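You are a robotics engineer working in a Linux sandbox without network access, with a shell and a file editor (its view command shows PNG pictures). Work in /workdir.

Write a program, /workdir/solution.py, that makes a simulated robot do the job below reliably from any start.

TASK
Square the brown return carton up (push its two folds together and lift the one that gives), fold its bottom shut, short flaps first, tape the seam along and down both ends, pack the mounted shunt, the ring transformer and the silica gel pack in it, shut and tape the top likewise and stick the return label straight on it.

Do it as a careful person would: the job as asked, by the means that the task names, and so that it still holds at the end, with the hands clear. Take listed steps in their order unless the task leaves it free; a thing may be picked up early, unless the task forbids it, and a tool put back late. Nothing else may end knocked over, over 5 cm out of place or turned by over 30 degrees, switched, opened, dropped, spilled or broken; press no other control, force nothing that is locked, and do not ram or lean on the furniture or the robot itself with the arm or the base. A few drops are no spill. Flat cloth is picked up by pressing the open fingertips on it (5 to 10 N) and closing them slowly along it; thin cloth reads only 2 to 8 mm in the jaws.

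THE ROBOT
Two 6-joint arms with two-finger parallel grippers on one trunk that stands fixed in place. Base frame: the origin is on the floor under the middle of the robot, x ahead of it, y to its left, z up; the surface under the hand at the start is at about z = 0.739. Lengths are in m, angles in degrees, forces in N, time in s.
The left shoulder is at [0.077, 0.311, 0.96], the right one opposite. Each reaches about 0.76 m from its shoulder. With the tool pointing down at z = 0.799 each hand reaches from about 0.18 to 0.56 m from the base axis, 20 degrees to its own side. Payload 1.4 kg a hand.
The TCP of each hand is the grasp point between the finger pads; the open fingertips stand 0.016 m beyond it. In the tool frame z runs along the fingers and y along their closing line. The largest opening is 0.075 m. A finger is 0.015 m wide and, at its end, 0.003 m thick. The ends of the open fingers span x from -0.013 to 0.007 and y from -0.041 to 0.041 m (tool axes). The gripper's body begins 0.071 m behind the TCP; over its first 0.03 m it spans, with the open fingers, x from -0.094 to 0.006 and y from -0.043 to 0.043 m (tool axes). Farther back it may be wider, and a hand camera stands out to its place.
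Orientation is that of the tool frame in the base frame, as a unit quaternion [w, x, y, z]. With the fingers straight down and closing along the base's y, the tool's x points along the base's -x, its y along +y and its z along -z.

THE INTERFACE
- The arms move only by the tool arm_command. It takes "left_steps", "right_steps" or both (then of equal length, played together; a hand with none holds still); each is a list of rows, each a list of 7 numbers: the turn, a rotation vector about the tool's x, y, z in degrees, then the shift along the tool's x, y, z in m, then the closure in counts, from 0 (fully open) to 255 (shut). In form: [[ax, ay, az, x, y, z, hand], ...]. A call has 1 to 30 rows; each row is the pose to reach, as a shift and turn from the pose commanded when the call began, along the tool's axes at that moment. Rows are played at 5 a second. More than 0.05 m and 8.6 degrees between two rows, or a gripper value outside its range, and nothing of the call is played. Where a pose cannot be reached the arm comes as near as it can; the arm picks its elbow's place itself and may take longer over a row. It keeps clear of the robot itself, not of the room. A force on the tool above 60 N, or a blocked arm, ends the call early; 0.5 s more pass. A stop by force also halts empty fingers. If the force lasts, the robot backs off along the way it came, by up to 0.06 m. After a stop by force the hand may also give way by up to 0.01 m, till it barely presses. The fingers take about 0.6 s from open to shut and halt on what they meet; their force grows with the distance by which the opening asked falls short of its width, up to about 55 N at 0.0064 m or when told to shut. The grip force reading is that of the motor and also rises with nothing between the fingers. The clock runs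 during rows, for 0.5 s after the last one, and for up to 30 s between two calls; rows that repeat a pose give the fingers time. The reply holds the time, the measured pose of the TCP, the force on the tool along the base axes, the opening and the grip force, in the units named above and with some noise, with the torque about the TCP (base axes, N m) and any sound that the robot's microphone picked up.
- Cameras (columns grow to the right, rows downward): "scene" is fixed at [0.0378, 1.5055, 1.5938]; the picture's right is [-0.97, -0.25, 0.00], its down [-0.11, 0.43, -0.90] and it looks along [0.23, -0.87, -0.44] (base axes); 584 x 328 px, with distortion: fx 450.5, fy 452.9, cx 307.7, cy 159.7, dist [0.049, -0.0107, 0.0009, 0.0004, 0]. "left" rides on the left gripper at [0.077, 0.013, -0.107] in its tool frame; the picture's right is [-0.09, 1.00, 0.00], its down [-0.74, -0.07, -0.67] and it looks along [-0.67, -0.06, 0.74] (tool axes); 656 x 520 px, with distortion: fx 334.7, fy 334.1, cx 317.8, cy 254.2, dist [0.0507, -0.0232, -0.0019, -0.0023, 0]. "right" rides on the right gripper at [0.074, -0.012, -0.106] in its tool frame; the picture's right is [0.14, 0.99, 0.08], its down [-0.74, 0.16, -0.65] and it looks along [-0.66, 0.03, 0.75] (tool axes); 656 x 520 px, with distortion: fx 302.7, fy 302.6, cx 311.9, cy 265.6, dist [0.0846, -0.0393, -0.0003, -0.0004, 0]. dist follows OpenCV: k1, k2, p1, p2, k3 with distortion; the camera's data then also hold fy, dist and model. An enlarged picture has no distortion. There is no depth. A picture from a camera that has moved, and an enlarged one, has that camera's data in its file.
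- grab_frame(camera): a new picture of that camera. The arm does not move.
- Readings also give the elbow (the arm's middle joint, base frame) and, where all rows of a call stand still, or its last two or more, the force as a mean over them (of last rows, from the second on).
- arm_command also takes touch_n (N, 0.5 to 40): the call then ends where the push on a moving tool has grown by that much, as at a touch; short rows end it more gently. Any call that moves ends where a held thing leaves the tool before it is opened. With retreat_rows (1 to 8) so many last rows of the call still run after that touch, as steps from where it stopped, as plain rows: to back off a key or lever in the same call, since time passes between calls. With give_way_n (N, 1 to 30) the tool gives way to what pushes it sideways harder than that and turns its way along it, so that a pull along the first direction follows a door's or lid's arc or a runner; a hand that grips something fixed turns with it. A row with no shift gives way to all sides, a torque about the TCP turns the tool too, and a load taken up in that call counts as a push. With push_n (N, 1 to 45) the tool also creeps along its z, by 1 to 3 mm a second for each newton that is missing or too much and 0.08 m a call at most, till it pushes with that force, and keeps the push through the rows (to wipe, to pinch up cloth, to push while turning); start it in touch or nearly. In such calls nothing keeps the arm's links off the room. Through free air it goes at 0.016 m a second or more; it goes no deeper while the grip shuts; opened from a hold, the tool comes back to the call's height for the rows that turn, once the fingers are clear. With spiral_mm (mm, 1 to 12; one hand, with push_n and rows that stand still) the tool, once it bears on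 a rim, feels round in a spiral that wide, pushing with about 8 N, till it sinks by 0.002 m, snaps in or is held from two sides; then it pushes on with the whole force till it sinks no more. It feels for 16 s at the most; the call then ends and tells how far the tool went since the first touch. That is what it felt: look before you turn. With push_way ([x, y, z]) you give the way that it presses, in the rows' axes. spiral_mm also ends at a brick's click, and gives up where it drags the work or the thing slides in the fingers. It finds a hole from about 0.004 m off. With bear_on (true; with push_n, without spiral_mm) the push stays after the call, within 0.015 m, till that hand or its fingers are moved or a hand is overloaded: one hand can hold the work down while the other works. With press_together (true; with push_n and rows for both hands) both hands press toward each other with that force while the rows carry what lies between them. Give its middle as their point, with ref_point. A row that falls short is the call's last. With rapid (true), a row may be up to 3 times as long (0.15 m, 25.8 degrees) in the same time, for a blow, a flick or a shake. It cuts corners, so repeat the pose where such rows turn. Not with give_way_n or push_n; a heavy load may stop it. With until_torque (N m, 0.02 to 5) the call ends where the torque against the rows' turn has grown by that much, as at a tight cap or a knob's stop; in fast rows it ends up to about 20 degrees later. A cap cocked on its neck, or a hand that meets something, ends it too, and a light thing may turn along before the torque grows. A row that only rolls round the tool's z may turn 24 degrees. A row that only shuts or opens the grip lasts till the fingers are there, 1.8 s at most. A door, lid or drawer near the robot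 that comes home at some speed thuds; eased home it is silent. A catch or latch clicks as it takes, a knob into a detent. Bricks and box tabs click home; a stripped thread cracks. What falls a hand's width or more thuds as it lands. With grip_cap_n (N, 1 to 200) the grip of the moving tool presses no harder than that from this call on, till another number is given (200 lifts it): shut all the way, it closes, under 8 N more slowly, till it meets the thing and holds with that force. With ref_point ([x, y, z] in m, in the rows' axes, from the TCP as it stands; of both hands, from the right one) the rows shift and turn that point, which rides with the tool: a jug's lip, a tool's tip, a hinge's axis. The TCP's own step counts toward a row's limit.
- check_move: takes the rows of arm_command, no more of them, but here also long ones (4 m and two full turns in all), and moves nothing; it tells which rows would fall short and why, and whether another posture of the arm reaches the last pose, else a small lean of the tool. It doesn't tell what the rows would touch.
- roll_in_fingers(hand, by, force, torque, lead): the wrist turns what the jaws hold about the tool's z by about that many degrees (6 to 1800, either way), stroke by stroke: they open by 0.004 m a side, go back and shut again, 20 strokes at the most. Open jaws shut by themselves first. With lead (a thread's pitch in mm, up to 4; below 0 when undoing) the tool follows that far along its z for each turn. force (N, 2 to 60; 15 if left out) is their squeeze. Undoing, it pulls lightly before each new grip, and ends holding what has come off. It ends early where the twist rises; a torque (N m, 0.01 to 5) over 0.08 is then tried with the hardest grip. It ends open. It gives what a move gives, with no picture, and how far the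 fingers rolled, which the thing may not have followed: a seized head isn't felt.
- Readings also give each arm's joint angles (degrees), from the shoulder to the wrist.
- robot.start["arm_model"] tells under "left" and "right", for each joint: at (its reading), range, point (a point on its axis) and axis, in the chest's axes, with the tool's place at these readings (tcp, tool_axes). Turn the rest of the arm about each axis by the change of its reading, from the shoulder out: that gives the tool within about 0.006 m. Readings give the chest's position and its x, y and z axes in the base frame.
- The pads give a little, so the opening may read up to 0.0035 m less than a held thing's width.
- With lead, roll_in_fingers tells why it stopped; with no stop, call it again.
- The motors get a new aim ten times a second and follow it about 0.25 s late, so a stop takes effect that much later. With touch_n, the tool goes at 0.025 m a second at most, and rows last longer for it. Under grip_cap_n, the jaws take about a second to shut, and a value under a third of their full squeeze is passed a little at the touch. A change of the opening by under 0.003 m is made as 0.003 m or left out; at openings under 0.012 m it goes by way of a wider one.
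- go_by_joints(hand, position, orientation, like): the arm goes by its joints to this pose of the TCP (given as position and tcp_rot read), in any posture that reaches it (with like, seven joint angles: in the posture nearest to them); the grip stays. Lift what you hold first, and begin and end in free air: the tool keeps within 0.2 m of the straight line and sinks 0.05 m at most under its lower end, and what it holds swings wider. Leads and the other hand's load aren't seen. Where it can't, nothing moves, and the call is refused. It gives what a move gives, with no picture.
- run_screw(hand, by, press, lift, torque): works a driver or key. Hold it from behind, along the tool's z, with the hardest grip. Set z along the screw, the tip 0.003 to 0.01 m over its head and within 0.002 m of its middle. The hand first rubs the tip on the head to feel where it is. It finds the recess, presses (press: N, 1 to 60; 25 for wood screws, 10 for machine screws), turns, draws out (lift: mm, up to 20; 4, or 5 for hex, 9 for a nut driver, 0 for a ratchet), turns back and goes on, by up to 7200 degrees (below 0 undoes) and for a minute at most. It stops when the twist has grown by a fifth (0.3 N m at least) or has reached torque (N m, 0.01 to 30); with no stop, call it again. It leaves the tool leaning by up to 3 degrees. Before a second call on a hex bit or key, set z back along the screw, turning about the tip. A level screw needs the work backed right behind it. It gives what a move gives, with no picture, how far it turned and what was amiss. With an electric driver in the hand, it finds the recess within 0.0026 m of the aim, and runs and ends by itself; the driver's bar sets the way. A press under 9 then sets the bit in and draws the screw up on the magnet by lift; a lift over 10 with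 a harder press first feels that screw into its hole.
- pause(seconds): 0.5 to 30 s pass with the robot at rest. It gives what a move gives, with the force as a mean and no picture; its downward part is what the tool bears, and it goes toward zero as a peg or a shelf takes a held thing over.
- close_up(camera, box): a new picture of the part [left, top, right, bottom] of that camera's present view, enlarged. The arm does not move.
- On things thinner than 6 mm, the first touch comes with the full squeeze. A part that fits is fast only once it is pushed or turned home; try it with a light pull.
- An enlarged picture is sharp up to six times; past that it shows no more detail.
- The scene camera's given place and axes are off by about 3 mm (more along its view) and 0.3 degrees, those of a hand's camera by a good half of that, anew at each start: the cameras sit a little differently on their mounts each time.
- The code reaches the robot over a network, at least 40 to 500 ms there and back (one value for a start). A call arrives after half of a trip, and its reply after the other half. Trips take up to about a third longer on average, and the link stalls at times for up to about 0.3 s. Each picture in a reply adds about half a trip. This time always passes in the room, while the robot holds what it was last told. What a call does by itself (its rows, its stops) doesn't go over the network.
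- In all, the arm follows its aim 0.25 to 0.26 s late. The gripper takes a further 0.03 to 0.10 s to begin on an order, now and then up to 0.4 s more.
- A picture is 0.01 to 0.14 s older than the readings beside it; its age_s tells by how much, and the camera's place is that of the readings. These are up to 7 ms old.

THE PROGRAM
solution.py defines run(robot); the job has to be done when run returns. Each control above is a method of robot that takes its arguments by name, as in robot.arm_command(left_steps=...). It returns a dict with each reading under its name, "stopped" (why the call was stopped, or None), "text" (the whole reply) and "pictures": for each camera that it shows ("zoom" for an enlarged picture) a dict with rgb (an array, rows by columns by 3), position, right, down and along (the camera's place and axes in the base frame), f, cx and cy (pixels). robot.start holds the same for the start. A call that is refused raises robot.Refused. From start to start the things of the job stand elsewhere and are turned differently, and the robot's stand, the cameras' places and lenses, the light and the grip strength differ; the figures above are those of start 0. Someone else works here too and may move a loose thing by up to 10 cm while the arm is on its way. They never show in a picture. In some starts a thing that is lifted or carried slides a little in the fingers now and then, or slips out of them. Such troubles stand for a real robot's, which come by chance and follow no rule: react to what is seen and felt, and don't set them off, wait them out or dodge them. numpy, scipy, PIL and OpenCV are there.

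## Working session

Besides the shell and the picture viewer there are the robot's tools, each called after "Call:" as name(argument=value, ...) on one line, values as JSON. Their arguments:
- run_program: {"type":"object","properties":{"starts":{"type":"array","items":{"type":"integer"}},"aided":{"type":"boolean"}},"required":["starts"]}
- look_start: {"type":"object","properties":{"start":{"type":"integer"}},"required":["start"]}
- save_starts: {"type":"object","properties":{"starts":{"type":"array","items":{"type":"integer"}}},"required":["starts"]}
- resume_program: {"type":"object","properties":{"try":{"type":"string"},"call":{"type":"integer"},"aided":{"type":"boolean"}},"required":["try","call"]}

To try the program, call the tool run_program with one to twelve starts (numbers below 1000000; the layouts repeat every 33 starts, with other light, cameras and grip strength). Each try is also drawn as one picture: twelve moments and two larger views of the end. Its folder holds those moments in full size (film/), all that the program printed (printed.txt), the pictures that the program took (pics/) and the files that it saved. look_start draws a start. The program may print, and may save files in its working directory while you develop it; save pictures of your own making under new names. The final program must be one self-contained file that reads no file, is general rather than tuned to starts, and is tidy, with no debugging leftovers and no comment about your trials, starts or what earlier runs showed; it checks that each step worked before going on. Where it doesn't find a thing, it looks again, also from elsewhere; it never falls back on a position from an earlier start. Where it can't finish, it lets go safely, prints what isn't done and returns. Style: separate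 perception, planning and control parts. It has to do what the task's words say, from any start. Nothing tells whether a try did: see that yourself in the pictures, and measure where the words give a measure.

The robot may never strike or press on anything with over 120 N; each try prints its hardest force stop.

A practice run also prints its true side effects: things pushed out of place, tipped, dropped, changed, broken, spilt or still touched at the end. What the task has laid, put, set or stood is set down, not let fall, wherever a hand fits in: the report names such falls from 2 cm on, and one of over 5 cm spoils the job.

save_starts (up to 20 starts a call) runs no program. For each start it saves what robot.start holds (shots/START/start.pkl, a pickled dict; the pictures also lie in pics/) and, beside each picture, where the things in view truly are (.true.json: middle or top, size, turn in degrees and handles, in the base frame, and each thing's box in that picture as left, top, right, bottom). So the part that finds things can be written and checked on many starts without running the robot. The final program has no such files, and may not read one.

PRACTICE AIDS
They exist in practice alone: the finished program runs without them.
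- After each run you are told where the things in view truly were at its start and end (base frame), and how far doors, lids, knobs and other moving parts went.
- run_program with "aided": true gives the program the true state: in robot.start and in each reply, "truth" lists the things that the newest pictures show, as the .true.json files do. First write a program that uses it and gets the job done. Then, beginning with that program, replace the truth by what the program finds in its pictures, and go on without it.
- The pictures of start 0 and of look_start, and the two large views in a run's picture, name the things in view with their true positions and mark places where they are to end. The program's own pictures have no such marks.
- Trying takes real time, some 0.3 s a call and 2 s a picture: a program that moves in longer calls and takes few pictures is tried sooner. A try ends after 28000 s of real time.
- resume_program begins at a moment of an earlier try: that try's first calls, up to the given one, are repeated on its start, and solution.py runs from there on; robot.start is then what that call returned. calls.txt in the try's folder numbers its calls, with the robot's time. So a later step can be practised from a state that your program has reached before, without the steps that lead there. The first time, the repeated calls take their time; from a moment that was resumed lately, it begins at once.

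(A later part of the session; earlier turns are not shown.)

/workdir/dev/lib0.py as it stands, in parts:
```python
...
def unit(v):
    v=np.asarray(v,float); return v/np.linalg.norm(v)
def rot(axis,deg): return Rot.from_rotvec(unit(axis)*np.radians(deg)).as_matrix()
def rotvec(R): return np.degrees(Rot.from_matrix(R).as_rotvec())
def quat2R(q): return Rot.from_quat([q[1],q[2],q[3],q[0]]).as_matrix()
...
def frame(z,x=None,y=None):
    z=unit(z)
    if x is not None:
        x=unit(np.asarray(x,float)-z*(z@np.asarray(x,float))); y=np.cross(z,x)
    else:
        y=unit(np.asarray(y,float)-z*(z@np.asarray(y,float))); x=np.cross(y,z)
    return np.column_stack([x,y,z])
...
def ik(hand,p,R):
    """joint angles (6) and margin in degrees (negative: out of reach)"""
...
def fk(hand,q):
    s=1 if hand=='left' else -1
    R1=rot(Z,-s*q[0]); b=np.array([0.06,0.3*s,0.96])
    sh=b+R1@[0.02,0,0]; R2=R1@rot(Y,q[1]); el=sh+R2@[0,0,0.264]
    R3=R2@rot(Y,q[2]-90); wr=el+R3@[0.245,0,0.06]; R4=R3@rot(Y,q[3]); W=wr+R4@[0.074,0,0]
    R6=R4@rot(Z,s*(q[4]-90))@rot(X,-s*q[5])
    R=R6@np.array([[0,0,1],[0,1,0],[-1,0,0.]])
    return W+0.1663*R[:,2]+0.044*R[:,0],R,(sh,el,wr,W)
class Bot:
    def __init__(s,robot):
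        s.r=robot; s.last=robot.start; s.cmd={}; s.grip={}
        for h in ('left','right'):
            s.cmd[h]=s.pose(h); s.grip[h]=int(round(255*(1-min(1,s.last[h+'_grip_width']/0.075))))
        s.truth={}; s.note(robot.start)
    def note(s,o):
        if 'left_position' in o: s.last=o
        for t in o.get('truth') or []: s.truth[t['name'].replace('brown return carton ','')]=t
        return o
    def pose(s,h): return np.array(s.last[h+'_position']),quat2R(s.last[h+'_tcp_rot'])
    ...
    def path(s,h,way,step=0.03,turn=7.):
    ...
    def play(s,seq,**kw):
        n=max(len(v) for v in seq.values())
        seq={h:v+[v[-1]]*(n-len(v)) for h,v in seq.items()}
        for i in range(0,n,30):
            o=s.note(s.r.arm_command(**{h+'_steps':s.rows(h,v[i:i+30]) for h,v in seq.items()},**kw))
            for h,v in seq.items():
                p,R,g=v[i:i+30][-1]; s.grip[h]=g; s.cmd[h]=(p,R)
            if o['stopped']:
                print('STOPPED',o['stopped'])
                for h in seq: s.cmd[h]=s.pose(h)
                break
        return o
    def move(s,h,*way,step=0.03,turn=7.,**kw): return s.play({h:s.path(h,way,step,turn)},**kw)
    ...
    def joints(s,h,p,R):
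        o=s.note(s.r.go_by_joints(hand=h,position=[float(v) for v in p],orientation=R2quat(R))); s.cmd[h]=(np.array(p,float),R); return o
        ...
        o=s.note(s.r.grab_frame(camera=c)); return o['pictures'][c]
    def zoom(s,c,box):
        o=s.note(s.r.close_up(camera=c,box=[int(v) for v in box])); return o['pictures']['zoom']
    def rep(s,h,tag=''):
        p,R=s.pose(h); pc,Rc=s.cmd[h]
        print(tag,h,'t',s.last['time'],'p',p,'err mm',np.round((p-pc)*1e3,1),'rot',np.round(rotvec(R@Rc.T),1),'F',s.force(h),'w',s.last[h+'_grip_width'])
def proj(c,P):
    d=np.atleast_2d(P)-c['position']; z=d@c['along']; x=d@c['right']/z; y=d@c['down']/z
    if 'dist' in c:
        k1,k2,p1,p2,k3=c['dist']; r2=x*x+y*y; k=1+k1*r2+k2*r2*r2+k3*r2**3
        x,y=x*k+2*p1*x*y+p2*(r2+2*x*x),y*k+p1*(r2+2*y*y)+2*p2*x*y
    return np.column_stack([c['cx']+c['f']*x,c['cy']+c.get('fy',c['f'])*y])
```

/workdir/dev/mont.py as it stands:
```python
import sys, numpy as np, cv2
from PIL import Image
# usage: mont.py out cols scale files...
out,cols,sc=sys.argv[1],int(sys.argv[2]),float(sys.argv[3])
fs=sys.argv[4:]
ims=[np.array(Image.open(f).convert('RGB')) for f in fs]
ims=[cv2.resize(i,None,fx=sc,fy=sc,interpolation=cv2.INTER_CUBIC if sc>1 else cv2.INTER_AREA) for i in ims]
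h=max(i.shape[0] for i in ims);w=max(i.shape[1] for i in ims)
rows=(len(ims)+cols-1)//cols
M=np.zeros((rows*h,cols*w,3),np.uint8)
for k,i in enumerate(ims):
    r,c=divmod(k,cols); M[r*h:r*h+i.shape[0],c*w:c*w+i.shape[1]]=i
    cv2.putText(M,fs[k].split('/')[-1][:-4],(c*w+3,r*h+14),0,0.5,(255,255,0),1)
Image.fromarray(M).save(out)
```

Call:
run_program(starts=[7,1], aided=true)

```text
start 7: the program ran to its end; ended at 1 s after 4 calls; force stops 0; side effects: none; picture: runs/006_start7/film.png
truly, at the start (base frame, m): brown return carton middle [0.359, 0.082, 0.746], turned -66.0 degrees; mounted shunt middle [0.357, 0.334, 0.761], turned 25.0 degrees; brown return carton inside top [0.313, 0.062, 0.823], turned -66.0 degrees; ring transformer middle [0.493, 0.416, 0.763], turned 19.0 degrees; silica gel pack middle [0.317, 0.413, 0.759], turned 34.0 degrees; return label middle [0.566, -0.429, 0.819], turned -83.0 degrees; brown return carton back bottom flap middle [0.334, -0.093, 0.755], turned to 0.0 degrees (shut 90.0, open 0.0); brown return carton front bottom flap middle [0.273, 0.044, 0.746], turned to 0.0 degrees (shut 90.0, open 0.0); brown return carton left bottom flap middle [0.262, 0.077, 0.753], turned to 0.0 degrees (shut 90.0, open 0.0); brown return carton left wall middle [0.344, 0.114, 0.753], turned to 2.0 degrees (shut 90.0, open 0.0); brown return carton back wall middle [0.42, -0.055, 0.755], turned to 178.0 degrees (shut 90.0, open 0.0); brown return carton left top flap middle [0.427, 0.151, 0.753], turned to 0.0 degrees (shut 90.0, open 0.0); brown return carton front top flap middle [0.444, 0.12, 0.746], turned to 0.0 degrees (shut 90.0, open 0.0); brown return carton back top flap middle [0.505, -0.017,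 0.755], turned to 0.0 degrees (shut 90.0, open 0.0); red tape gun middle [0.456, -0.259, 0.773], turned 57.0 degrees; leaflet middle [0.713, 0.185, 0.877], turned -85.0 degrees
truly, at the end (base frame, m): brown return carton middle [0.359, 0.082, 0.746], turned -66.0 degrees; mounted shunt middle [0.357, 0.334, 0.761], turned 25.0 degrees; brown return carton inside top [0.313, 0.062, 0.823], turned -66.0 degrees; ring transformer middle [0.493, 0.416, 0.763], turned 19.0 degrees; silica gel pack middle [0.317, 0.413, 0.759], turned 34.0 degrees; return label middle [0.566, -0.429, 0.819], turned -83.0 degrees; brown return carton back bottom flap middle [0.334, -0.093, 0.755], turned to 0.0 degrees (shut 90.0, open 0.0); brown return carton front bottom flap middle [0.273, 0.044, 0.746], turned to 0.0 degrees (shut 90.0, open 0.0); brown return carton left bottom flap middle [0.262, 0.077, 0.753], turned to 0.0 degrees (shut 90.0, open 0.0); brown return carton left wall middle [0.344, 0.114, 0.753], turned to 2.0 degrees (shut 90.0, open 0.0); brown return carton back wall middle [0.42, -0.055, 0.755], turned to 178.0 degrees (shut 90.0, open 0.0); brown return carton left top flap middle [0.427, 0.151, 0.753], turned to 0.0 degrees (shut 90.0, open 0.0); brown return carton front top flap middle [0.444, 0.12, 0.746], turned to 0.0 degrees (shut 90.0, open 0.0); brown return carton back top flap middle [0.505, -0.017, 0.755], turned to 0.0 degrees (shut 90.0, open 0.0); red tape gun middle [0.456, -0.259, 0.773], turned 57.0 degrees; leaflet middle [0.713, 0.185, 0.877], turned -85.0 degrees
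truly, parts that move: brown return carton back bottom flap turns from 90 (shut) to 0 (open) degrees: 0 at the start, 0 to 0 on the way, 0 at the end; brown return carton front bottom flap turns from 90 (shut) to 0 (open) degrees: 0 at the start, 0 to 0 on the way, 0 at the end; brown return carton left bottom flap turns from 90 (shut) to 0 (open) degrees: 0 at the start, 0 to 0 on the way, 0 at the end; brown return carton left wall turns from 90 (shut) to 0 (open) degrees: 2 at the start, 2 to 2 on the way, 2 at the end; brown return carton back wall turns from 90 (shut) to 0 (open) degrees: 178 at the start, 178 to 178 on the way, 178 at the end; brown return carton left top flap turns from 90 (shut) to 0 (open) degrees: 0 at the start, 0 to 0 on the way, 0 at the end; brown return carton front top flap turns from 90 (shut) to 0 (open) degrees: 0 at the start, 0 to 0 on the way, 0 at the end; brown return carton back top flap turns from 90 (shut) to 0 (open) degrees: 0 at the start, 0 to 0 on the way, 0 at the end
{'name': 'red tape gun', 'centre': [0.456, -0.259, 0.773], 'size': [0.307, 0.125, 0.058], 'yaw': 57.0, 'tilt': 0, 'foot_top_z': [0.744, 0.802], 'handles': [[0.42, -0.347, 0.773]]}
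{'name': 'return label', 'centre': [0.566, -0.429, 0.819], 'size': [0.076, 0.114, 0.0], 'yaw': -83.0, 'tilt': 0, 'foot_top_z': [0.819, 0.82]}
None
{'name': 'leaflet', 'centre': [0.713, 0.185, 0.877], 'size': [0.42, 0.193, 0.265], 'yaw': -85.0, 'tilt': 0, 'foot_top_z': [0.744, 1.01]}

start 1: the program ran to its end; ended at 2 s after 4 calls; force stops 0; side effects: none; picture: runs/006_start1/film.png
truly, at the start (base frame, m): brown return carton middle [0.495, 0.048, 0.751], turned -122.0 degrees; mounted shunt middle [0.495, 0.327, 0.765], turned -120.0 degrees; brown return carton inside top [0.453, 0.074, 0.827], turned -122.0 degrees; ring transformer middle [0.4, 0.363, 0.766], turned 31.0 degrees; silica gel pack middle [0.637, 0.355, 0.762], turned -104.0 degrees; return label middle [0.45, -0.472, 0.824], turned -136.0 degrees; brown return carton back bottom flap middle [0.336, -0.03, 0.76], turned to 0.0 degrees (shut 90.0, open 0.0); brown return carton right bottom flap middle [0.321, -0.062, 0.753], turned to -0.0 degrees (shut 90.0, open 0.0); brown return carton back wall middle [0.416, -0.079, 0.76], turned to 178.0 degrees (shut 90.0, open 0.0); brown return carton front bottom flap middle [0.415, 0.098, 0.751], turned to 0.0 degrees (shut 90.0, open 0.0); brown return carton left bottom flap middle [0.437, 0.125, 0.757], turned to 0.0 degrees (shut 90.0, open 0.0); brown return carton back top flap middle [0.496, -0.129, 0.76], turned to 0.0 degrees (shut 90.0, open 0.0); brown return carton left wall middle [0.513, 0.078, 0.757], turned to 2.0 degrees (shut 90.0, open 0.0); brown return carton front top flap middle [0.575, -0.001, 0.751], turned to 0.0 degrees (shut 90.0, open 0.0); brown return carton left top flap middle [0.59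, 0.031, 0.757], turned to 0.0 degrees (shut 90.0, open 0.0); red tape gun middle [0.493, -0.31, 0.778], turned 38.0 degrees
truly, at the end (base frame, m): brown return carton middle [0.495, 0.048, 0.751], turned -122.0 degrees; mounted shunt middle [0.495, 0.327, 0.765], turned -120.0 degrees; brown return carton inside top [0.453, 0.074, 0.827], turned -122.0 degrees; ring transformer middle [0.4, 0.363, 0.766], turned 31.0 degrees; silica gel pack middle [0.637, 0.355, 0.762], turned -104.0 degrees; return label middle [0.45, -0.472, 0.824], turned -136.0 degrees; brown return carton back bottom flap middle [0.336, -0.03, 0.76], turned to 0.0 degrees (shut 90.0, open 0.0); brown return carton right bottom flap middle [0.321, -0.062, 0.753], turned to -0.0 degrees (shut 90.0, open 0.0); brown return carton back wall middle [0.416, -0.079, 0.76], turned to 178.0 degrees (shut 90.0, open 0.0); brown return carton front bottom flap middle [0.415, 0.098, 0.751], turned to 0.0 degrees (shut 90.0, open 0.0); brown return carton left bottom flap middle [0.437, 0.125, 0.757], turned to 0.0 degrees (shut 90.0, open 0.0); brown return carton back top flap middle [0.496, -0.129, 0.76], turned to 0.0 degrees (shut 90.0, open 0.0); brown return carton left wall middle [0.513, 0.078, 0.757], turned to 2.0 degrees (shut 90.0, open 0.0); brown return carton front top flap middle [0.575, -0.001, 0.751], turned to 0.0 degrees (shut 90.0, open 0.0); brown return carton left top flap middle [0.59, 0.031, 0.757], turned to 0.0 degrees (shut 90.0, open 0.0); red tape gun middle [0.493, -0.31, 0.778], turned 38.0 degrees
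truly, parts that move: brown return carton back bottom flap turns from 90 (shut) to 0 (open) degrees: 0 at the start, 0 to 0 on the way, 0 at the end; brown return carton right bottom flap turns from 90 (shut) to 0 (open) degrees: -0 at the start, -0 to -0 on the way, -0 at the end; brown return carton back wall turns from 90 (shut) to 0 (open) degrees: 178 at the start, 178 to 178 on the way, 178 at the end; brown return carton front bottom flap turns from 90 (shut) to 0 (open) degrees: 0 at the start, 0 to 0 on the way, 0 at the end; brown return carton left bottom flap turns from 90 (shut) to 0 (open) degrees: 0 at the start, 0 to 0 on the way, 0 at the end; brown return carton back top flap turns from 90 (shut) to 0 (open) degrees: 0 at the start, 0 to 0 on the way, 0 at the end; brown return carton left wall turns from 90 (shut) to 0 (open) degrees: 2 at the start, 2 to 2 on the way, 2 at the end; brown return carton front top flap turns from 90 (shut) to 0 (open) degrees: 0 at the start, 0 to 0 on the way, 0 at the end
{'name': 'red tape gun', 'centre': [0.493, -0.31, 0.778], 'size': [0.307, 0.125, 0.058], 'yaw': 38.0, 'tilt': 0, 'foot_top_z': [0.749, 0.807], 'handles': [[0.43, -0.381, 0.778]]}
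{'name': 'return label', 'centre': [0.45, -0.472, 0.824], 'size': [0.076, 0.114, 0.0], 'yaw': -136.0, 'tilt': 0, 'foot_top_z': [0.823, 0.825]}
None
None
```

```bash
cd /workdir; python3 dev/mont.py dev/m.png 3 1.1 runs/006_start7/pics/00[123]_zoom.png runs/006_start1/pics/00[124]_zoom.png
```

```text
(no output)
```

View /workdir/dev/m.png

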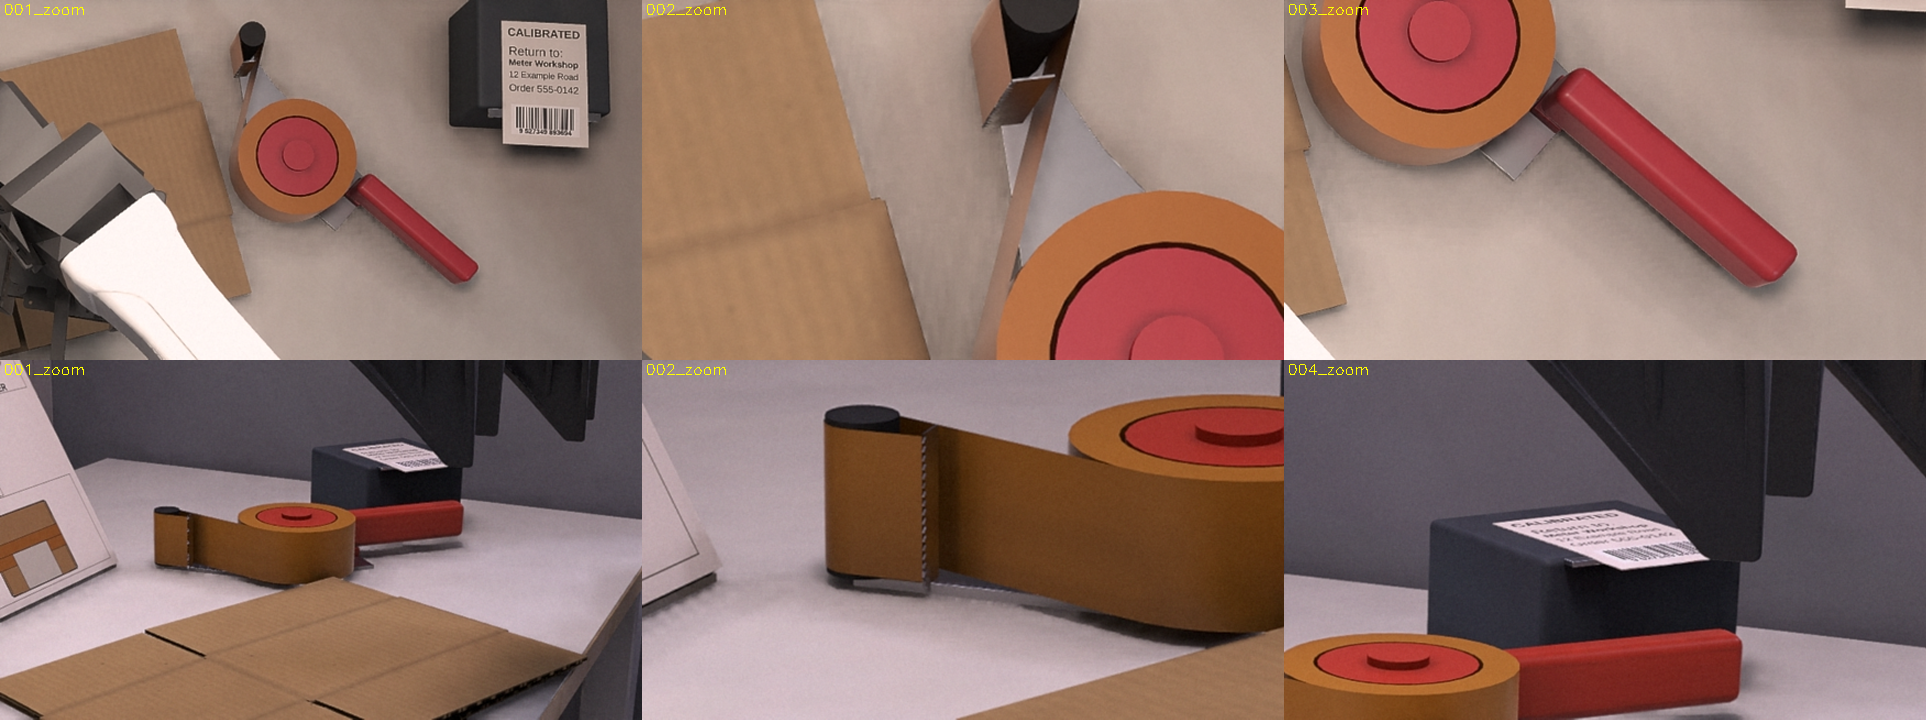

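```bash
cd /workdir; cat > dev/dv.py <<'EOF'
import sys;sys.path.insert(0,'/workdir/dev')
from lib0 import *
import json
from PIL import Image
def load(f):
    c=json.load(open(f[:-4]+'.json')); c={k:(np.array(v) if isinstance(v,list) else v) for k,v in c.items()}
    c['rgb']=np.array(Image.open(f).convert('RGB')); return c
def ortho(c,o,ex,ey,xr,yr,res,grid=0.01):
    xs=np.arange(xr[0],xr[1],res); ys=np.arange(yr[1],yr[0],-res)
    P=np.asarray(o)+xs[None,:,None]*ex+ys[:,None,None]*ey
    uv=proj(c,P.reshape(-1,3)).reshape(len(ys),len(xs),2).astype(np.float32)
    im=cv2.remap(c['rgb'],uv[...,0],uv[...,1],cv2.INTER_CUBIC)
    if grid:
        for x in np.arange(np.ceil(xr[0]/grid),xr[1]/grid):
            for y in np.arange(np.ceil(yr[0]/grid),yr[1]/grid):
                u,v=int((x*grid-xr[0])/res),int((yr[1]-y*grid)/res)
                big=x%5==0 and y%5==0
                cv2.circle(im,(u,v),3 if big else 1,(0,255,255) if big else (0,255,0),-1)
                if big: cv2.putText(im,f'{x*grid:.2f},{y*grid:.2f}',(u+4,v-4),0,0.4,(0,255,255),1)
    return im
def save(im,f='/workdir/dev/m.png'): Image.fromarray(im).save(f)
EOF
python3 - <<'EOF'
import sys;sys.path.insert(0,'/workdir/dev')
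from dv import *
R=rot(Z,57)
c=load('/workdir/runs/006_start7/pics/001_zoom.png')
a=ortho(c,[0.456,-0.259,0.797],R[:,0],R[:,1],(-0.18,0.18),(-0.09,0.09),0.0003)
R=rot(Z,-83)
b=ortho(c,[0.566,-0.429,0.82],R[:,1],-R[:,0],(-0.18,0.18),(-0.08,0.08),0.0003)
save(np.vstack([a,b]))
EOF
```

```text
(no output)
```

View /workdir/dev/m.png

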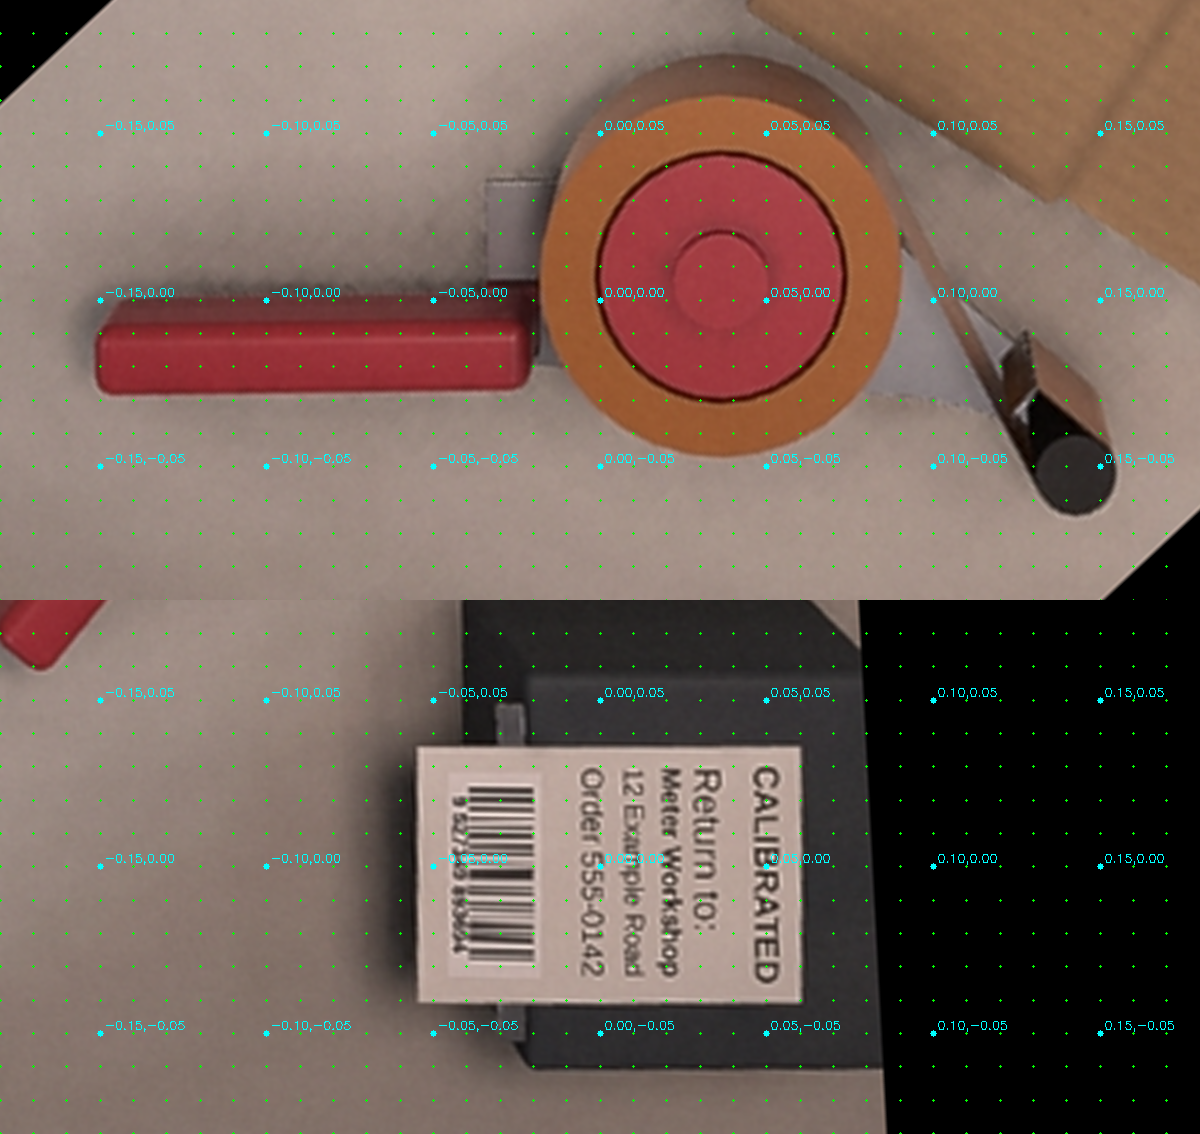

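```bash
cd /workdir
python3 - <<'EOF'
import re
s=open('/workdir/dev/lib0.py').read()
s=s.replace("""        s.truth={}; s.note(robot.start)""","""        s.truth={}; s.log=[]; s.note(robot.start)""")
s=s.replace("""            if o['stopped']:
                print('STOPPED',o['stopped'])
""","""            s.log.append(({h:s.cmd[h] for h in s.cmd},{k:v for k,v in o.items() if k not in('pictures','truth')},kw))
            for k in o:
                if 'reach' in k or 'sound' in k or 'heard' in k: print('NOTE',k,o[k])
            if o['stopped']:
                print('STOPPED',o['stopped'])
""")
s=s.replace("""        n=max(len(v) for v in seq.values())
""","""        n=max(len(v) for v in seq.values())
        for h,v in seq.items():
            m=[ik(h,p,R) for p,R,g in v]; k=int(np.argmin([x[1] for x in m]))
            if m[k][1]<0: print('UNREACHABLE',h,k,len(v),m[k],v[k][0])
""")
s=s.replace("""    def zoom(s""","""    def dump(s):
        import pickle; pickle.dump(s.log,open('log.pkl','wb'))
    def zoom(s""")
open('/workdir/dev/lib0.py','w').write(s)
EOF
cat > dev/e1.py <<'EOF'
def run(robot):
    import pickle
    b=Bot(robot); rng=np.random.default_rng(0); shots=[]
    for h,s in (('left',1),('right',-1)):
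        o=b.joints(h,[0.3,0.33*s,0.95],frame([0,0,-1],x=[-1,0,0])); b.rep(h)
    print(o['text'])
    for h,s in (('left',1),('right',-1)):
        n=0
        while n<12:
            p=np.array([rng.uniform(.3,.5),s*rng.uniform(-0.05,0.3),rng.uniform(.85,.97)])
            z=unit([rng.uniform(-.2,1.0),-s*rng.uniform(-.3,1.0),-1]); R=frame(z,x=[-1,0,-.3])@rot(Z,rng.uniform(-60,60))
            path=b.path(h,[(p,R)])
            if min(ik(h,a,c)[1] for a,c,g in path)<3: continue
            n+=1
            b.play({h:path}); b.rep(h)
            b.play({h:path[-1:]*4}); b.rep(h,'   still')
            o=b.note(robot.grab_frame(camera=h)); c=o['pictures'][h]
            shots.append((h,{k:v for k,v in c.items() if k!='rgb'},o['truth'],b.last[h+'_joint angles'],b.pose(h)))
        b.move(h,([0.3,0.33*s,0.95],frame([0,0,-1],x=[-1,0,0])))
    print(o['text'])
    b.dump(); pickle.dump(shots,open('shots.pkl','wb'))
EOF
cat dev/lib0.py dev/e1.py > solution.py
```

```text
(no output)
```

Call:
run_program(starts=[16], aided=true)

```text
start 16: the program ran to its end; ended at 111 s after 76 calls; force stops 0; side effects: none; picture: runs/007_start16/film.png
truly, at the start (base frame, m): brown return carton middle [0.468, 0.018, 0.74], turned -86.0 degrees; mounted shunt middle [0.517, 0.413, 0.753], turned 4.0 degrees; brown return carton inside top [0.419, 0.014, 0.817], turned -86.0 degrees; ring transformer middle [0.391, 0.266, 0.755], turned 68.0 degrees; silica gel pack middle [0.556, 0.188, 0.752], turned 111.0 degrees; return label middle [0.429, -0.516, 0.814], turned -130.0 degrees; brown return carton back bottom flap middle [0.384, -0.138, 0.749], turned to 0.0 degrees (shut 90.0, open 0.0); brown return carton right bottom flap middle [0.391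, -0.173, 0.743], turned to -0.0 degrees (shut 90.0, open 0.0); brown return carton left bottom flap middle [0.376, 0.047, 0.747], turned to 0.0 degrees (shut 90.0, open 0.0); brown return carton front bottom flap middle [0.375, 0.012, 0.74], turned to 0.0 degrees (shut 90.0, open 0.0); brown return carton left wall middle [0.466, 0.053, 0.747], turned to 2.0 degrees (shut 90.0, open 0.0); brown return carton back wall middle [0.478, -0.132, 0.749], turned to 178.0 degrees (shut 90.0, open 0.0); red tape gun middle [0.396, -0.31, 0.768], turned -29.0 degrees; brown return carton left top flap middle [0.556, 0.059, 0.747], turned to 0.0 degrees (shut 90.0, open 0.0); brown return carton front top flap middle [0.562, 0.024, 0.74], turned to 0.0 degrees (shut 90.0, open 0.0); brown return carton back top flap middle [0.572, -0.126, 0.749], turned to 0.0 degrees (shut 90.0, open 0.0)
truly, at the end (base frame, m): brown return carton middle [0.468, 0.018, 0.74], turned -86.0 degrees; mounted shunt middle [0.517, 0.413, 0.753], turned 4.0 degrees; brown return carton inside top [0.419, 0.014, 0.817], turned -86.0 degrees; ring transformer middle [0.391, 0.266, 0.755], turned 68.0 degrees; silica gel pack middle [0.556, 0.188, 0.752], turned 111.0 degrees; return label middle [0.429, -0.516, 0.814], turned -130.0 degrees; red tape gun middle [0.396, -0.31, 0.768], turned -29.0 degrees; brown return carton right bottom flap middle [0.391, -0.173, 0.743], turned to -0.0 degrees (shut 90.0, open 0.0); brown return carton back bottom flap middle [0.384, -0.138, 0.749], turned to 0.0 degrees (shut 90.0, open 0.0); label feeder middle [0.449, -0.533, 0.776], turned -130.0 degrees; brown return carton right wall middle [0.48, -0.167, 0.743], turned to 2.0 degrees (shut 90.0, open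 0.0); brown return carton back wall middle [0.478, -0.132, 0.749], turned to 178.0 degrees (shut 90.0, open 0.0); brown return carton left bottom flap middle [0.376, 0.047, 0.747], turned to 0.0 degrees (shut 90.0, open 0.0); brown return carton right top flap middle [0.57, -0.161, 0.743], turned to -0.0 degrees (shut 90.0, open 0.0); brown return carton left wall middle [0.466, 0.053, 0.747], turned to 2.0 degrees (shut 90.0, open 0.0); brown return carton front bottom flap middle [0.375, 0.012, 0.74], turned to 0.0 degrees (shut 90.0, open 0.0)
truly, parts that move: brown return carton back bottom flap turns from 90 (shut) to 0 (open) degrees: 0 at the start, 0 to 0 on the way, 0 at the end; brown return carton right bottom flap turns from 90 (shut) to 0 (open) degrees: -0 at the start, -0 to -0 on the way, -0 at the end; brown return carton left bottom flap turns from 90 (shut) to 0 (open) degrees: 0 at the start, 0 to 0 on the way, 0 at the end; brown return carton front bottom flap turns from 90 (shut) to 0 (open) degrees: 0 at the start, 0 to 0 on the way, 0 at the end; brown return carton left wall turns from 90 (shut) to 0 (open) degrees: 2 at the start, 2 to 2 on the way, 2 at the end; brown return carton back wall turns from 90 (shut) to 0 (open) degrees: 178 at the start, 178 to 178 on the way, 178 at the end; brown return carton left top flap turns from 90 (shut) to 0 (open) degrees: 0 at the start, 0 to 0 on the way, 0 at the end; brown return carton front top flap turns from 90 (shut) to 0 (open) degrees: 0 at the start, 0 to 0 on the way, 0 at the end
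 F [-5.6 -1.7 -2. ] w 0.075
   still right t 65.2 p [ 0.4897 -0.1108  0.9451] err mm [-0.1  0.2  4.2] rot [ 0.6 -1.   0.6] F [-5.3 -1.8 -1.2] w 0.075
 right t 67.4 p [ 0.3784 -0.2057  0.931 ] err mm [-4.5  1.4 -4.3] rot [ 1.5  2.3 -0. ] F [3. 1. 1.] w 0.075
   still right t 68.8 p [ 0.3827 -0.2078  0.9335] err mm [-0.2 -0.7 -1.8] rot [ 0.8  1.1 -0.5] F [2.8 0.9 0.9] w 0.075
 right t 71.6 p [ 0.4798 -0.2893  0.8481] err mm [-5.7 -0.5 -3.7] rot [-3.   0.3 -0.2] F [-4.   1.7  1. ] w 0.075
   still right t 73.1 p [ 0.4804 -0.2863  0.8531] err mm [-5.1  2.5  1.3] rot [-1.2 -0.   0.1] F [-4.9  2.3  0.9] w 0.075
 right t 76.8 p [ 0.3372 -0.2877  0.9627] err mm [7.4 2.7 5.9] rot [ 2.  -1.2 -0.9] F [ 1.4 -1.   2.1] w 0.075
   still right t 78.3 p [ 0.3361 -0.2897  0.9606] err mm [6.3 0.7 3.8] rot [ 0.8 -1.1 -0.2] F [ 3.6 -0.7  1.2] w 0.075
 right t 81.8 p [ 0.4577 -0.2752  0.8798] err mm [-2.7 -2.  -2.1] rot [-1.7 -1.   1.9] F [-4.4  1.8 -1.1] w 0.075
   still right t 83.3 p [ 0.4601 -0.2741  0.8819] err mm [-0.3 -0.9 -0. ] rot [-1.  -0.7  0.6] F [-3.7  1.2 -0.5] w 0.075
 right t 87.7 p [ 0.3106 -0.2024  0.9214] err mm [ 2.5  3.8 -2.3] rot [ 0.5  1.2 -1.9] F [ 0.7 -0.6 -2.2] w 0.075
   still right t 89.1 p [ 0.3096 -0.2032  0.9215] err mm [ 1.5  3.  -2.2] rot [ 0.5  1.  -0.8] F [ 1.7 -0.7 -0.5] w 0.075
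 right t 91.3 p [ 0.4558 -0.1333  0.9629] err mm [ 4.2 -3.8  1.4] rot [-0.6 -2.8  0.4] F [-6.4 -0.5 -1.5] w 0.075
   still right t 92.7 p [ 0.4509 -0.1338  0.9633] err mm [-0.7 -4.3  1.8] rot [-0.9 -1.4  0.2] F [-7.4 -1.2 -2.7] w 0.075
 right t 95.3 p [ 0.3688 -0.0952  0.9623] err mm [-0.1  5.4 -3.6] rot [1.  1.5 2.8] F [4.5 1.7 1. ] w 0.075
   still right t 96.7 p [ 0.3709 -0.0984  0.9632] err mm [ 2.   2.2 -2.7] rot [0.3 0.5 0.8] F [3.7 3.8 1.1] w 0.075
 right t 99.1 p [ 0.4718 -0.0377  0.8638] err mm [-5.8 -8.6 -1.1] rot [-2.5 -0.7  1.2] F [-6.7 -2.1 -0.9] w 0.075
   still right t 100.5 p [ 0.4727 -0.0334  0.867 ] err mm [-4.9 -4.3  2.1] rot [-1.1 -0.3  0.7] F [-4.2 -1.6  0.7] w 0.075
 right t 102.3 p [ 0.4594 -0.152   0.8756] err mm [-2.5 -5.8 -9. ] rot [-2.1  2.5 -1.7] F [ 5.4 -0.4 -0.5] w 0.075
   still right t 103.8 p [ 0.4605 -0.1504  0.8774] err mm [-1.4 -4.2 -7.2] rot [-1.1  2.  -1.1] F [ 5.2  0.4 -0.5] w 0.075
 right t 106.5 p [ 0.4816 -0.0813  0.898 ] err mm [-10.2  -2.  -18.3] rot [ 0.1  4.3 -1.2] F [ 0.2  0.7 -1.5] w 0.075
   still right t 108.0 p [ 0.4835 -0.0822  0.8985] err mm [ -8.3  -2.9 -17.8] rot [-0.3  3.5 -0.5] F [ 1.4  0.4 -2.5] w 0.075
taken
```

```bash
cd /workdir; d=$(ls -d runs/* | tail -1); ls $d; cut -c1-170 $d/printed.txt | head -60
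```

```text
calls.txt
film
film.png
log.pkl
pics
printed.txt
shots.pkl
solution.py
 left t 1.1 p [0.2994 0.3281 0.951 ] err mm [-0.6 -1.9  1. ] rot [0.2 0.8 2.7] F [2.7 0.2 1.7] w 0.075
 right t 2.5 p [ 0.3006 -0.3274  0.9505] err mm [0.6 2.6 0.5] rot [-0.1  0.8 -2.5] F [3.9 0.8 1.1] w 0.075
time: 2.5
left_position: [0.3009, 0.3297, 0.9504]
left_tcp_rot: [-0.004, -0.008, 1.0, 0.002]
left_force: [3.3, 1.7, 1.0]
left_moment: [0.0, 0.06, 0.06]
left_grip_width: 0.075
left_grip_force: 0.1
left_joint angles: [-6.0, 3.9, 0.0, 107.4, 69.1, 90.2, -5.1]
left_elbow: [0.0979, 0.3039, 1.2231]
right_position: [0.3006, -0.3274, 0.9505]
right_tcp_rot: [-0.007, 0.022, 1.0, -0.001]
right_force: [3.9, 0.8, 1.1]
right_moment: [0.02, 0.08, -0.06]
right_grip_width: 0.075
right_grip_force: 0.0
right_joint angles: [-5.8, 4.2, 0.0, 107.0, 69.5, 90.1, -3.4]
right_elbow: [0.099, -0.304, 1.2231]
chest position: [-0.0, 0.0, 0.96]
chest axes: [[1.0, -0.0001, 0.0], [0.0001, 1.0, 0.0], [0.0, 0.0, 1.0]]
 left t 5.3 p [0.4264 0.0485 0.8557] err mm [-1.   4.1  0.8] rot [ 1.4 -0.2  1.7] F [-4.5  1.2 -0.4] w 0.075
   still left t 6.8 p [0.4262 0.0469 0.8562] err mm [-1.2  2.5  1.3] rot [ 0.7 -0.5  0.6] F [-6.2  1.4  0.3] w 0.075
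 left t 11.1 p [0.4189 0.2012 0.9112] err mm [-2.4 -4.1 -4. ] rot [ 0.   0.4 -2.2] F [4.5 0.3 0.1] w 0.075
   still left t 12.6 p [0.4204 0.2017 0.9115] err mm [-0.9 -3.6 -3.7] rot [-0.3  0.9 -1.2] F [ 3.8  0.2 -1.1] w 0.075
 left t 15.8 p [ 0.4779 -0.0459  0.9507] err mm [ 6.4 -7.7 13.1] rot [-2.2 -2.3  1.3] F [-6.7  3.1 -1.4] w 0.075
   still left t 17.2 p [ 0.4685 -0.0413  0.9464] err mm [-3.  -3.1  8.8] rot [-0.7 -0.4  0.4] F [-7.   3.7 -2.4] w 0.075
 left t 19.6 p [0.3533 0.098  0.8488] err mm [-6.6  0.1 -4.6] rot [0.1 3.4 0.9] F [ 4.6 -1.5 -1.5] w 0.075
   still left t 21.0 p [0.3569 0.0975 0.849 ] err mm [-3.  -0.4 -4.4] rot [-0.2  2.   0.2] F [ 4.8 -1.3 -0.9] w 0.075
 left t 23.4 p [0.421  0.0819 0.9659] err mm [-2.1 -2.4 -3.8] rot [ 0.3  1.6 -1.8] F [ 4.6 -1.5  1.4] w 0.075
   still left t 24.9 p [0.4242 0.0841 0.9665] err mm [ 1.1 -0.2 -3.2] rot [ 0.6  0.9 -0.6] F [ 4.2 -0.9  1.2] w 0.075
 left t 27.1 p [0.4366 0.0893 0.8695] err mm [-1.1  3.2  3.3] rot [ 1.3 -0.3 -0.8] F [-0.2 -0.1  2.2] w 0.075
   still left t 28.6 p [0.4382 0.0882 0.8708] err mm [0.5 2.1 4.6] rot [ 0.8 -0.6 -0.2] F [-0.4  0.2  2.1] w 0.075
 left t 30.9 p [0.4046 0.2609 0.9648] err mm [ 7.4 -0.4  2.7] rot [ 1.2 -2.4  2. ] F [-5.4 -0.9 -0.7] w 0.075
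   still left t 32.4 p [0.3959 0.2601 0.9636] err mm [-1.3 -1.2  1.5] rot [ 0.7 -0.5  1. ] F [-5.  -1.2 -1. ] w 0.075
 left t 34.9 p [0.4064 0.0698 0.8912] err mm [-12.5   1.5  -5.8] rot [-0.8  2.9 -0.6] F [-3.6  2.4 -0.4] w 0.075
   still left t 36.4 p [0.4112 0.0711 0.8939] err mm [-7.7  2.8 -3.1] rot [-0.3  1.4  0. ] F [-3.1  3.9 -1.1] w 0.075
 left t 39.9 p [0.3197 0.2446 0.9409] err mm [ 2.9  3.2 -3.6] rot [ 2.2 -0.6  0.6] F [-1.1 -2.1 -0.5] w 0.075
   still left t 41.4 p [0.3173 0.2426 0.9437] err mm [ 0.5  1.2 -0.8] rot [ 1.  -0.4  0.3] F [-1.5 -1.6  0. ] w 0.075
 left t 44.1 p [ 0.3617 -0.0006  0.9061] err mm [-5.5 -3.2  2.1] rot [-1.5  0.9 -2.7] F [-1.5  3.8 -0.9] w 0.075
   still left t 45.6 p [0.3643 0.0039 0.9063] err mm [-2.9  1.3  2.3] rot [-0.7  0.1 -1. ] F [-3.   4.1 -0.3] w 0.075
 left t 48.7 p [0.3795 0.0191 0.8653] err mm [-1.4 -0.4  4.4] rot [-1.2 -1.1  1.9] F [-4.4  3.3  0.5] w 0.075
   still left t 50.2 p [0.3797 0.0203 0.8654] err mm [-1.2  0.8  4.5] rot [-0.6 -0.9  0.5] F [-3.6  3.4 -0.8] w 0.075
 left t 53.0 p [0.3395 0.2831 0.8918] err mm [-0.4  3.4 -2. ] rot [ 1.6 -0.5  2.9] F [-4.5 -0.4 -1.1] w 0.075
   still left t 54.4 p [0.335  0.2823 0.8935] err mm [-4.9  2.6 -0.3] rot [0.8 0.  0.6] F [-5.1 -0.5 -1.3] w 0.075
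 right t 59.8 p [ 0.3846 -0.2866  0.9133] err mm [-3.5 -2.5  3.3] rot [-2.1 -0.3  2.2] F [0.5 0.  1.6] w 0.075
   still right t 61.3 p [ 0.3901 -0.2858  0.9151] err mm [ 2.  -1.7  5.1] rot [-1.1 -0.8  0.7] F [ 0.9 -0.3  1.7] w 0.075
 right t 63.8 p [ 0.4902 -0.1095  0.9459] err mm [0.4 1.5 5. ] rot [ 1.2 -1.1  0.9] F [-5.6 -1.7 -2. ] w 0.075
   still right t 65.2 p [ 0.4897 -0.1108  0.9451] err mm [-0.1  0.2  4.2] rot [ 0.6 -1.   0.6] F [-5.3 -1.8 -1.2] w 0.075
 right t 67.4 p [ 0.3784 -0.2057  0.931 ] err mm [-4.5  1.4 -4.3] rot [ 1.5  2.3 -0. ] F [3. 1. 1.] w 0.075
   still right t 68.8 p [ 0.3827 -0.2078  0.9335] err mm [-0.2 -0.7 -1.8] rot [ 0.8  1.1 -0.5] F [2.8 0.9 0.9] w 0.075
 right t 71.6 p [ 0.4798 -0.2893  0.8481] err mm [-5.7 -0.5 -3.7] rot [-3.   0.3 -0.2] F [-4.   1.7  1. ] w 0.075
   still right t 73.1 p [ 0.4804 -0.2863  0.8531] err mm [-5.1  2.5  1.3] rot [-1.2 -0.   0.1] F [-4.9  2.3  0.9] w 0.075
 right t 76.8 p [ 0.3372 -0.2877  0.9627] err mm [7.4 2.7 5.9] rot [ 2.  -1.2 -0.9] F [ 1.4 -1.   2.1] w 0.075
   still right t 78.3 p [ 0.3361 -0.2897  0.9606] err mm [6.3 0.7 3.8] rot [ 0.8 -1.1 -0.2] F [ 3.6 -0.7  1.2] w 0.075
 right t 81.8 p [ 0.4577 -0.2752  0.8798] err mm [-2.7 -2.  -2.1] rot [-1.7 -1.   1.9] F [-4.4  1.8 -1.1] w 0.075
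   still right t 83.3 p [ 0.4601 -0.2741  0.8819] err mm [-0.3 -0.9 -0. ] rot [-1.  -0.7  0.6] F [-3.7  1.2 -0.5] w 0.075
 right t 87.7 p [ 0.3106 -0.2024  0.9214] err mm [ 2.5  3.8 -2.3] rot [ 0.5  1.2 -1.9] F [ 0.7 -0.6 -2.2] w 0.075
   still right t 89.1 p [ 0.3096 -0.2032  0.9215] err mm [ 1.5  3.  -2.2] rot [ 0.5  1.  -0.8] F [ 1.7 -0.7 -0.5] w 0.075
 right t 91.3 p [ 0.4558 -0.1333  0.9629] err mm [ 4.2 -3.8  1.4] rot [-0.6 -2.8  0.4] F [-6.4 -0.5 -1.5] w 0.075
```

```bash
cd /workdir; cat > dev/an1.py <<'EOF'
from dv import *
import pickle
from scipy.optimize import least_squares
d=sys.argv[1]
log=pickle.load(open(d+'/log.pkl','rb'))
def jac(h,q):
    p,R,_=fk(h,q);J=np.zeros((6,6))
    for i in range(6):
        e=np.zeros(6);e[i]=1e-3;p2,R2,_=fk(h,q+e);J[:3,i]=(p2-p)/np.radians(1e-3);J[3:,i]=rotvec(R2@R.T)/1e-3
    return J
for h in ('left','right'):
    E=[];T=[]
    for i,(cmd,o,kw) in enumerate(log):
        if i and np.allclose(cmd[h][0],log[i-1][0][h][0]) and not (i>1 and np.allclose(cmd[h][0],log[i-2][0][h][0])):
            qc,_=ik(h,*cmd[h]); q,_=ik(h,np.array(o[h+'_position']),quat2R(o[h+'_tcp_rot']))
            tau=jac(h,q).T@np.r_[o[h+'_force'],o[h+'_moment']]
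            E.append(q-qc);T.append(tau); print(np.round(q-qc,2),np.round(tau,2))
    E=np.array(E);T=np.array(T)
    print(h,[np.round(np.polyfit(np.radians(E[:,j]),T[:,j],1),2) for j in range(6)])
EOF
cd dev; python3 an1.py ../runs/007_start16; python3 - <<'EOF'
import pickle
s=pickle.load(open('/workdir/runs/007_start16/shots.pkl','rb'))
for h,c,t,q,p in s[:3]: print([(x['name'][-14:],x.get('box')) for x in t])
EOF
```

```text
[ 0.05 -1.1   1.34 -0.78  0.96  0.67] [ 1.03  0.56  1.83  1.45 -0.22  0.26]
[ 0.38  1.19 -0.71  0.74 -0.67 -0.6 ] [-0.36  0.22 -0.8  -0.44  0.31  0.05]
[ 0.34 -1.8   1.67 -1.12 -0.16  1.05] [ 0.83  1.29  2.05  1.69 -0.1  -0.07]
[-0.13  1.37 -0.57  0.89 -0.87  0.18] [-0.62 -0.16 -1.42 -1.03  0.14  0.01]
[-0.2   1.07 -1.04  1.07 -0.54 -0.61] [-0.5  -0.36 -1.43 -0.88  0.17 -0.06]
[ 0.04 -0.8  -0.21  0.79  0.7  -0.7 ] [-0.   -0.73 -0.46 -0.07 -0.01 -0.  ]
[ 0.43 -1.32  1.11 -0.97  0.9   1.36] [ 0.53  0.26  1.51  1.12 -0.05  0.01]
[-0.02 -0.8   1.19  0.72 -0.95  0.67] [-0.64  0.79  1.94  1.2   0.18 -0.13]
[ 0.07 -0.65  0.32 -0.7   0.82  0.67] [ 0.51  0.03  0.52  0.35 -0.01 -0.  ]
[-0.24 -1.29  1.27 -0.88 -1.05 -0.99] [-0.27  0.31  1.6   1.03  0.03 -0.2 ]
[ 0.17 -1.37  1.21 -0.76  0.48  0.59] [-0.14  0.7   1.79  1.12  0.05 -0.02]
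[-0.18 -1.16  1.39 -0.5   0.74  0.53] [0.18 0.64 1.88 1.13 0.13 0.23]
[ 0.22  1.04  0.84 -0.43 -0.65 -0.82] [ 0.25  0.53  0.26 -0.35 -0.18  0.  ]
left [array([62.5 , -0.01]), array([-12.52,   0.22]), array([80.43, -0.13]), array([-47.35,   0.36]), array([-4.71,  0.03]), array([ 2.54, -0.  ])]
[-0.05  0.85 -0.69  0.53  0.07  0.53] [-0.08 -0.34 -1.3  -0.82  0.02  0.05]
[ 0.2  -0.55 -0.98  0.77  0.78 -0.72] [-0.11 -0.49 -0.63 -0.15 -0.06  0.07]
[-0.16 -0.83  0.68 -0.84 -0.65 -0.52] [ 0.34  0.55  1.73  1.23 -0.14 -0.27]
[-0.65  0.59 -0.58  0.93 -0.98  0.62] [ 0.01 -0.3  -1.11 -0.67 -0.1   0.16]
[ 0.39 -1.59  1.58 -0.12  1.14 -0.41] [ 1.02  0.21  1.54  0.81 -0.42 -0.1 ]
[-0.26  0.56 -0.58 -1.13 -0.69  0.54] [-0.25 -0.37 -1.37 -0.98  0.1  -0.09]
[ 0.18 -0.44  0.48 -0.59  0.65 -0.78] [ 0.61  0.39  1.3   0.78 -0.12 -0.17]
[ 0.11  1.05 -0.39 -0.33 -0.7   1.06] [-0.37  0.   -0.43 -0.44  0.14 -0.09]
[-0.12 -1.56  1.74 -1.05  1.13 -0.47] [0.84 0.98 2.14 1.6  0.19 0.12]
[-0.21  0.74 -0.36 -0.33 -0.84 -0.76] [ 0.56 -0.4  -1.7  -1.33 -0.21 -0.04]
[ 0.13 -1.36  1.54  0.25  0.93 -0.91] [ 0.49  0.15  1.11  1.06 -0.12 -0.08]
[-0.25  1.04 -0.52  1.27  1.14  0.63] [-0.71 -0.15 -1.39 -0.97  0.34  0.13]
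[-0.24  1.45  0.98  0.59 -0.57  0.8 ] [-0.16  1.11  0.47 -0.    0.14  0.03]
right [array([43.74,  0.22]), array([-7.76,  0.1 ]), array([71.99, -0.25]), array([-28.75,   0.01]), array([ 0.21, -0.02]), array([ 3.5 , -0.02])]
[(' return carton', None), ('mounted shunt', None), (' carton inside', None), ('ng transformer', None), ('ilica gel pack', None), ('return label', None), ('rton left wall', None), ('ft bottom flap', None), ('nt bottom flap', None), (' left top flap', None), ('front top flap', None), ('rton back wall', None), ('ck bottom flap', None), ('red tape gun', None), ('ht bottom flap', None), (' back top flap', None)]
[(' return carton', None), ('mounted shunt', None), (' carton inside', None), ('ng transformer', None), ('ilica gel pack', None), ('return label', None), ('red tape gun', None), ('rton left wall', None), ('ft bottom flap', None), (' left top flap', None), ('nt bottom flap', None), ('ht bottom flap', None), ('front top flap', None), ('ck bottom flap', None), ('label feeder', None), ('rton back wall', None)]
[(' return carton', None), ('mounted shunt', None), (' carton inside', None), ('ng transformer', None), ('ilica gel pack', None), ('return label', None), ('rton back wall', None), ('red tape gun', None), ('rton left wall', None), ('nt bottom flap', None), ('ck bottom flap', None), ('ft bottom flap', None), ('front top flap', None), (' back top flap', None), (' left top flap', None), ('ht bottom flap', None)]
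```

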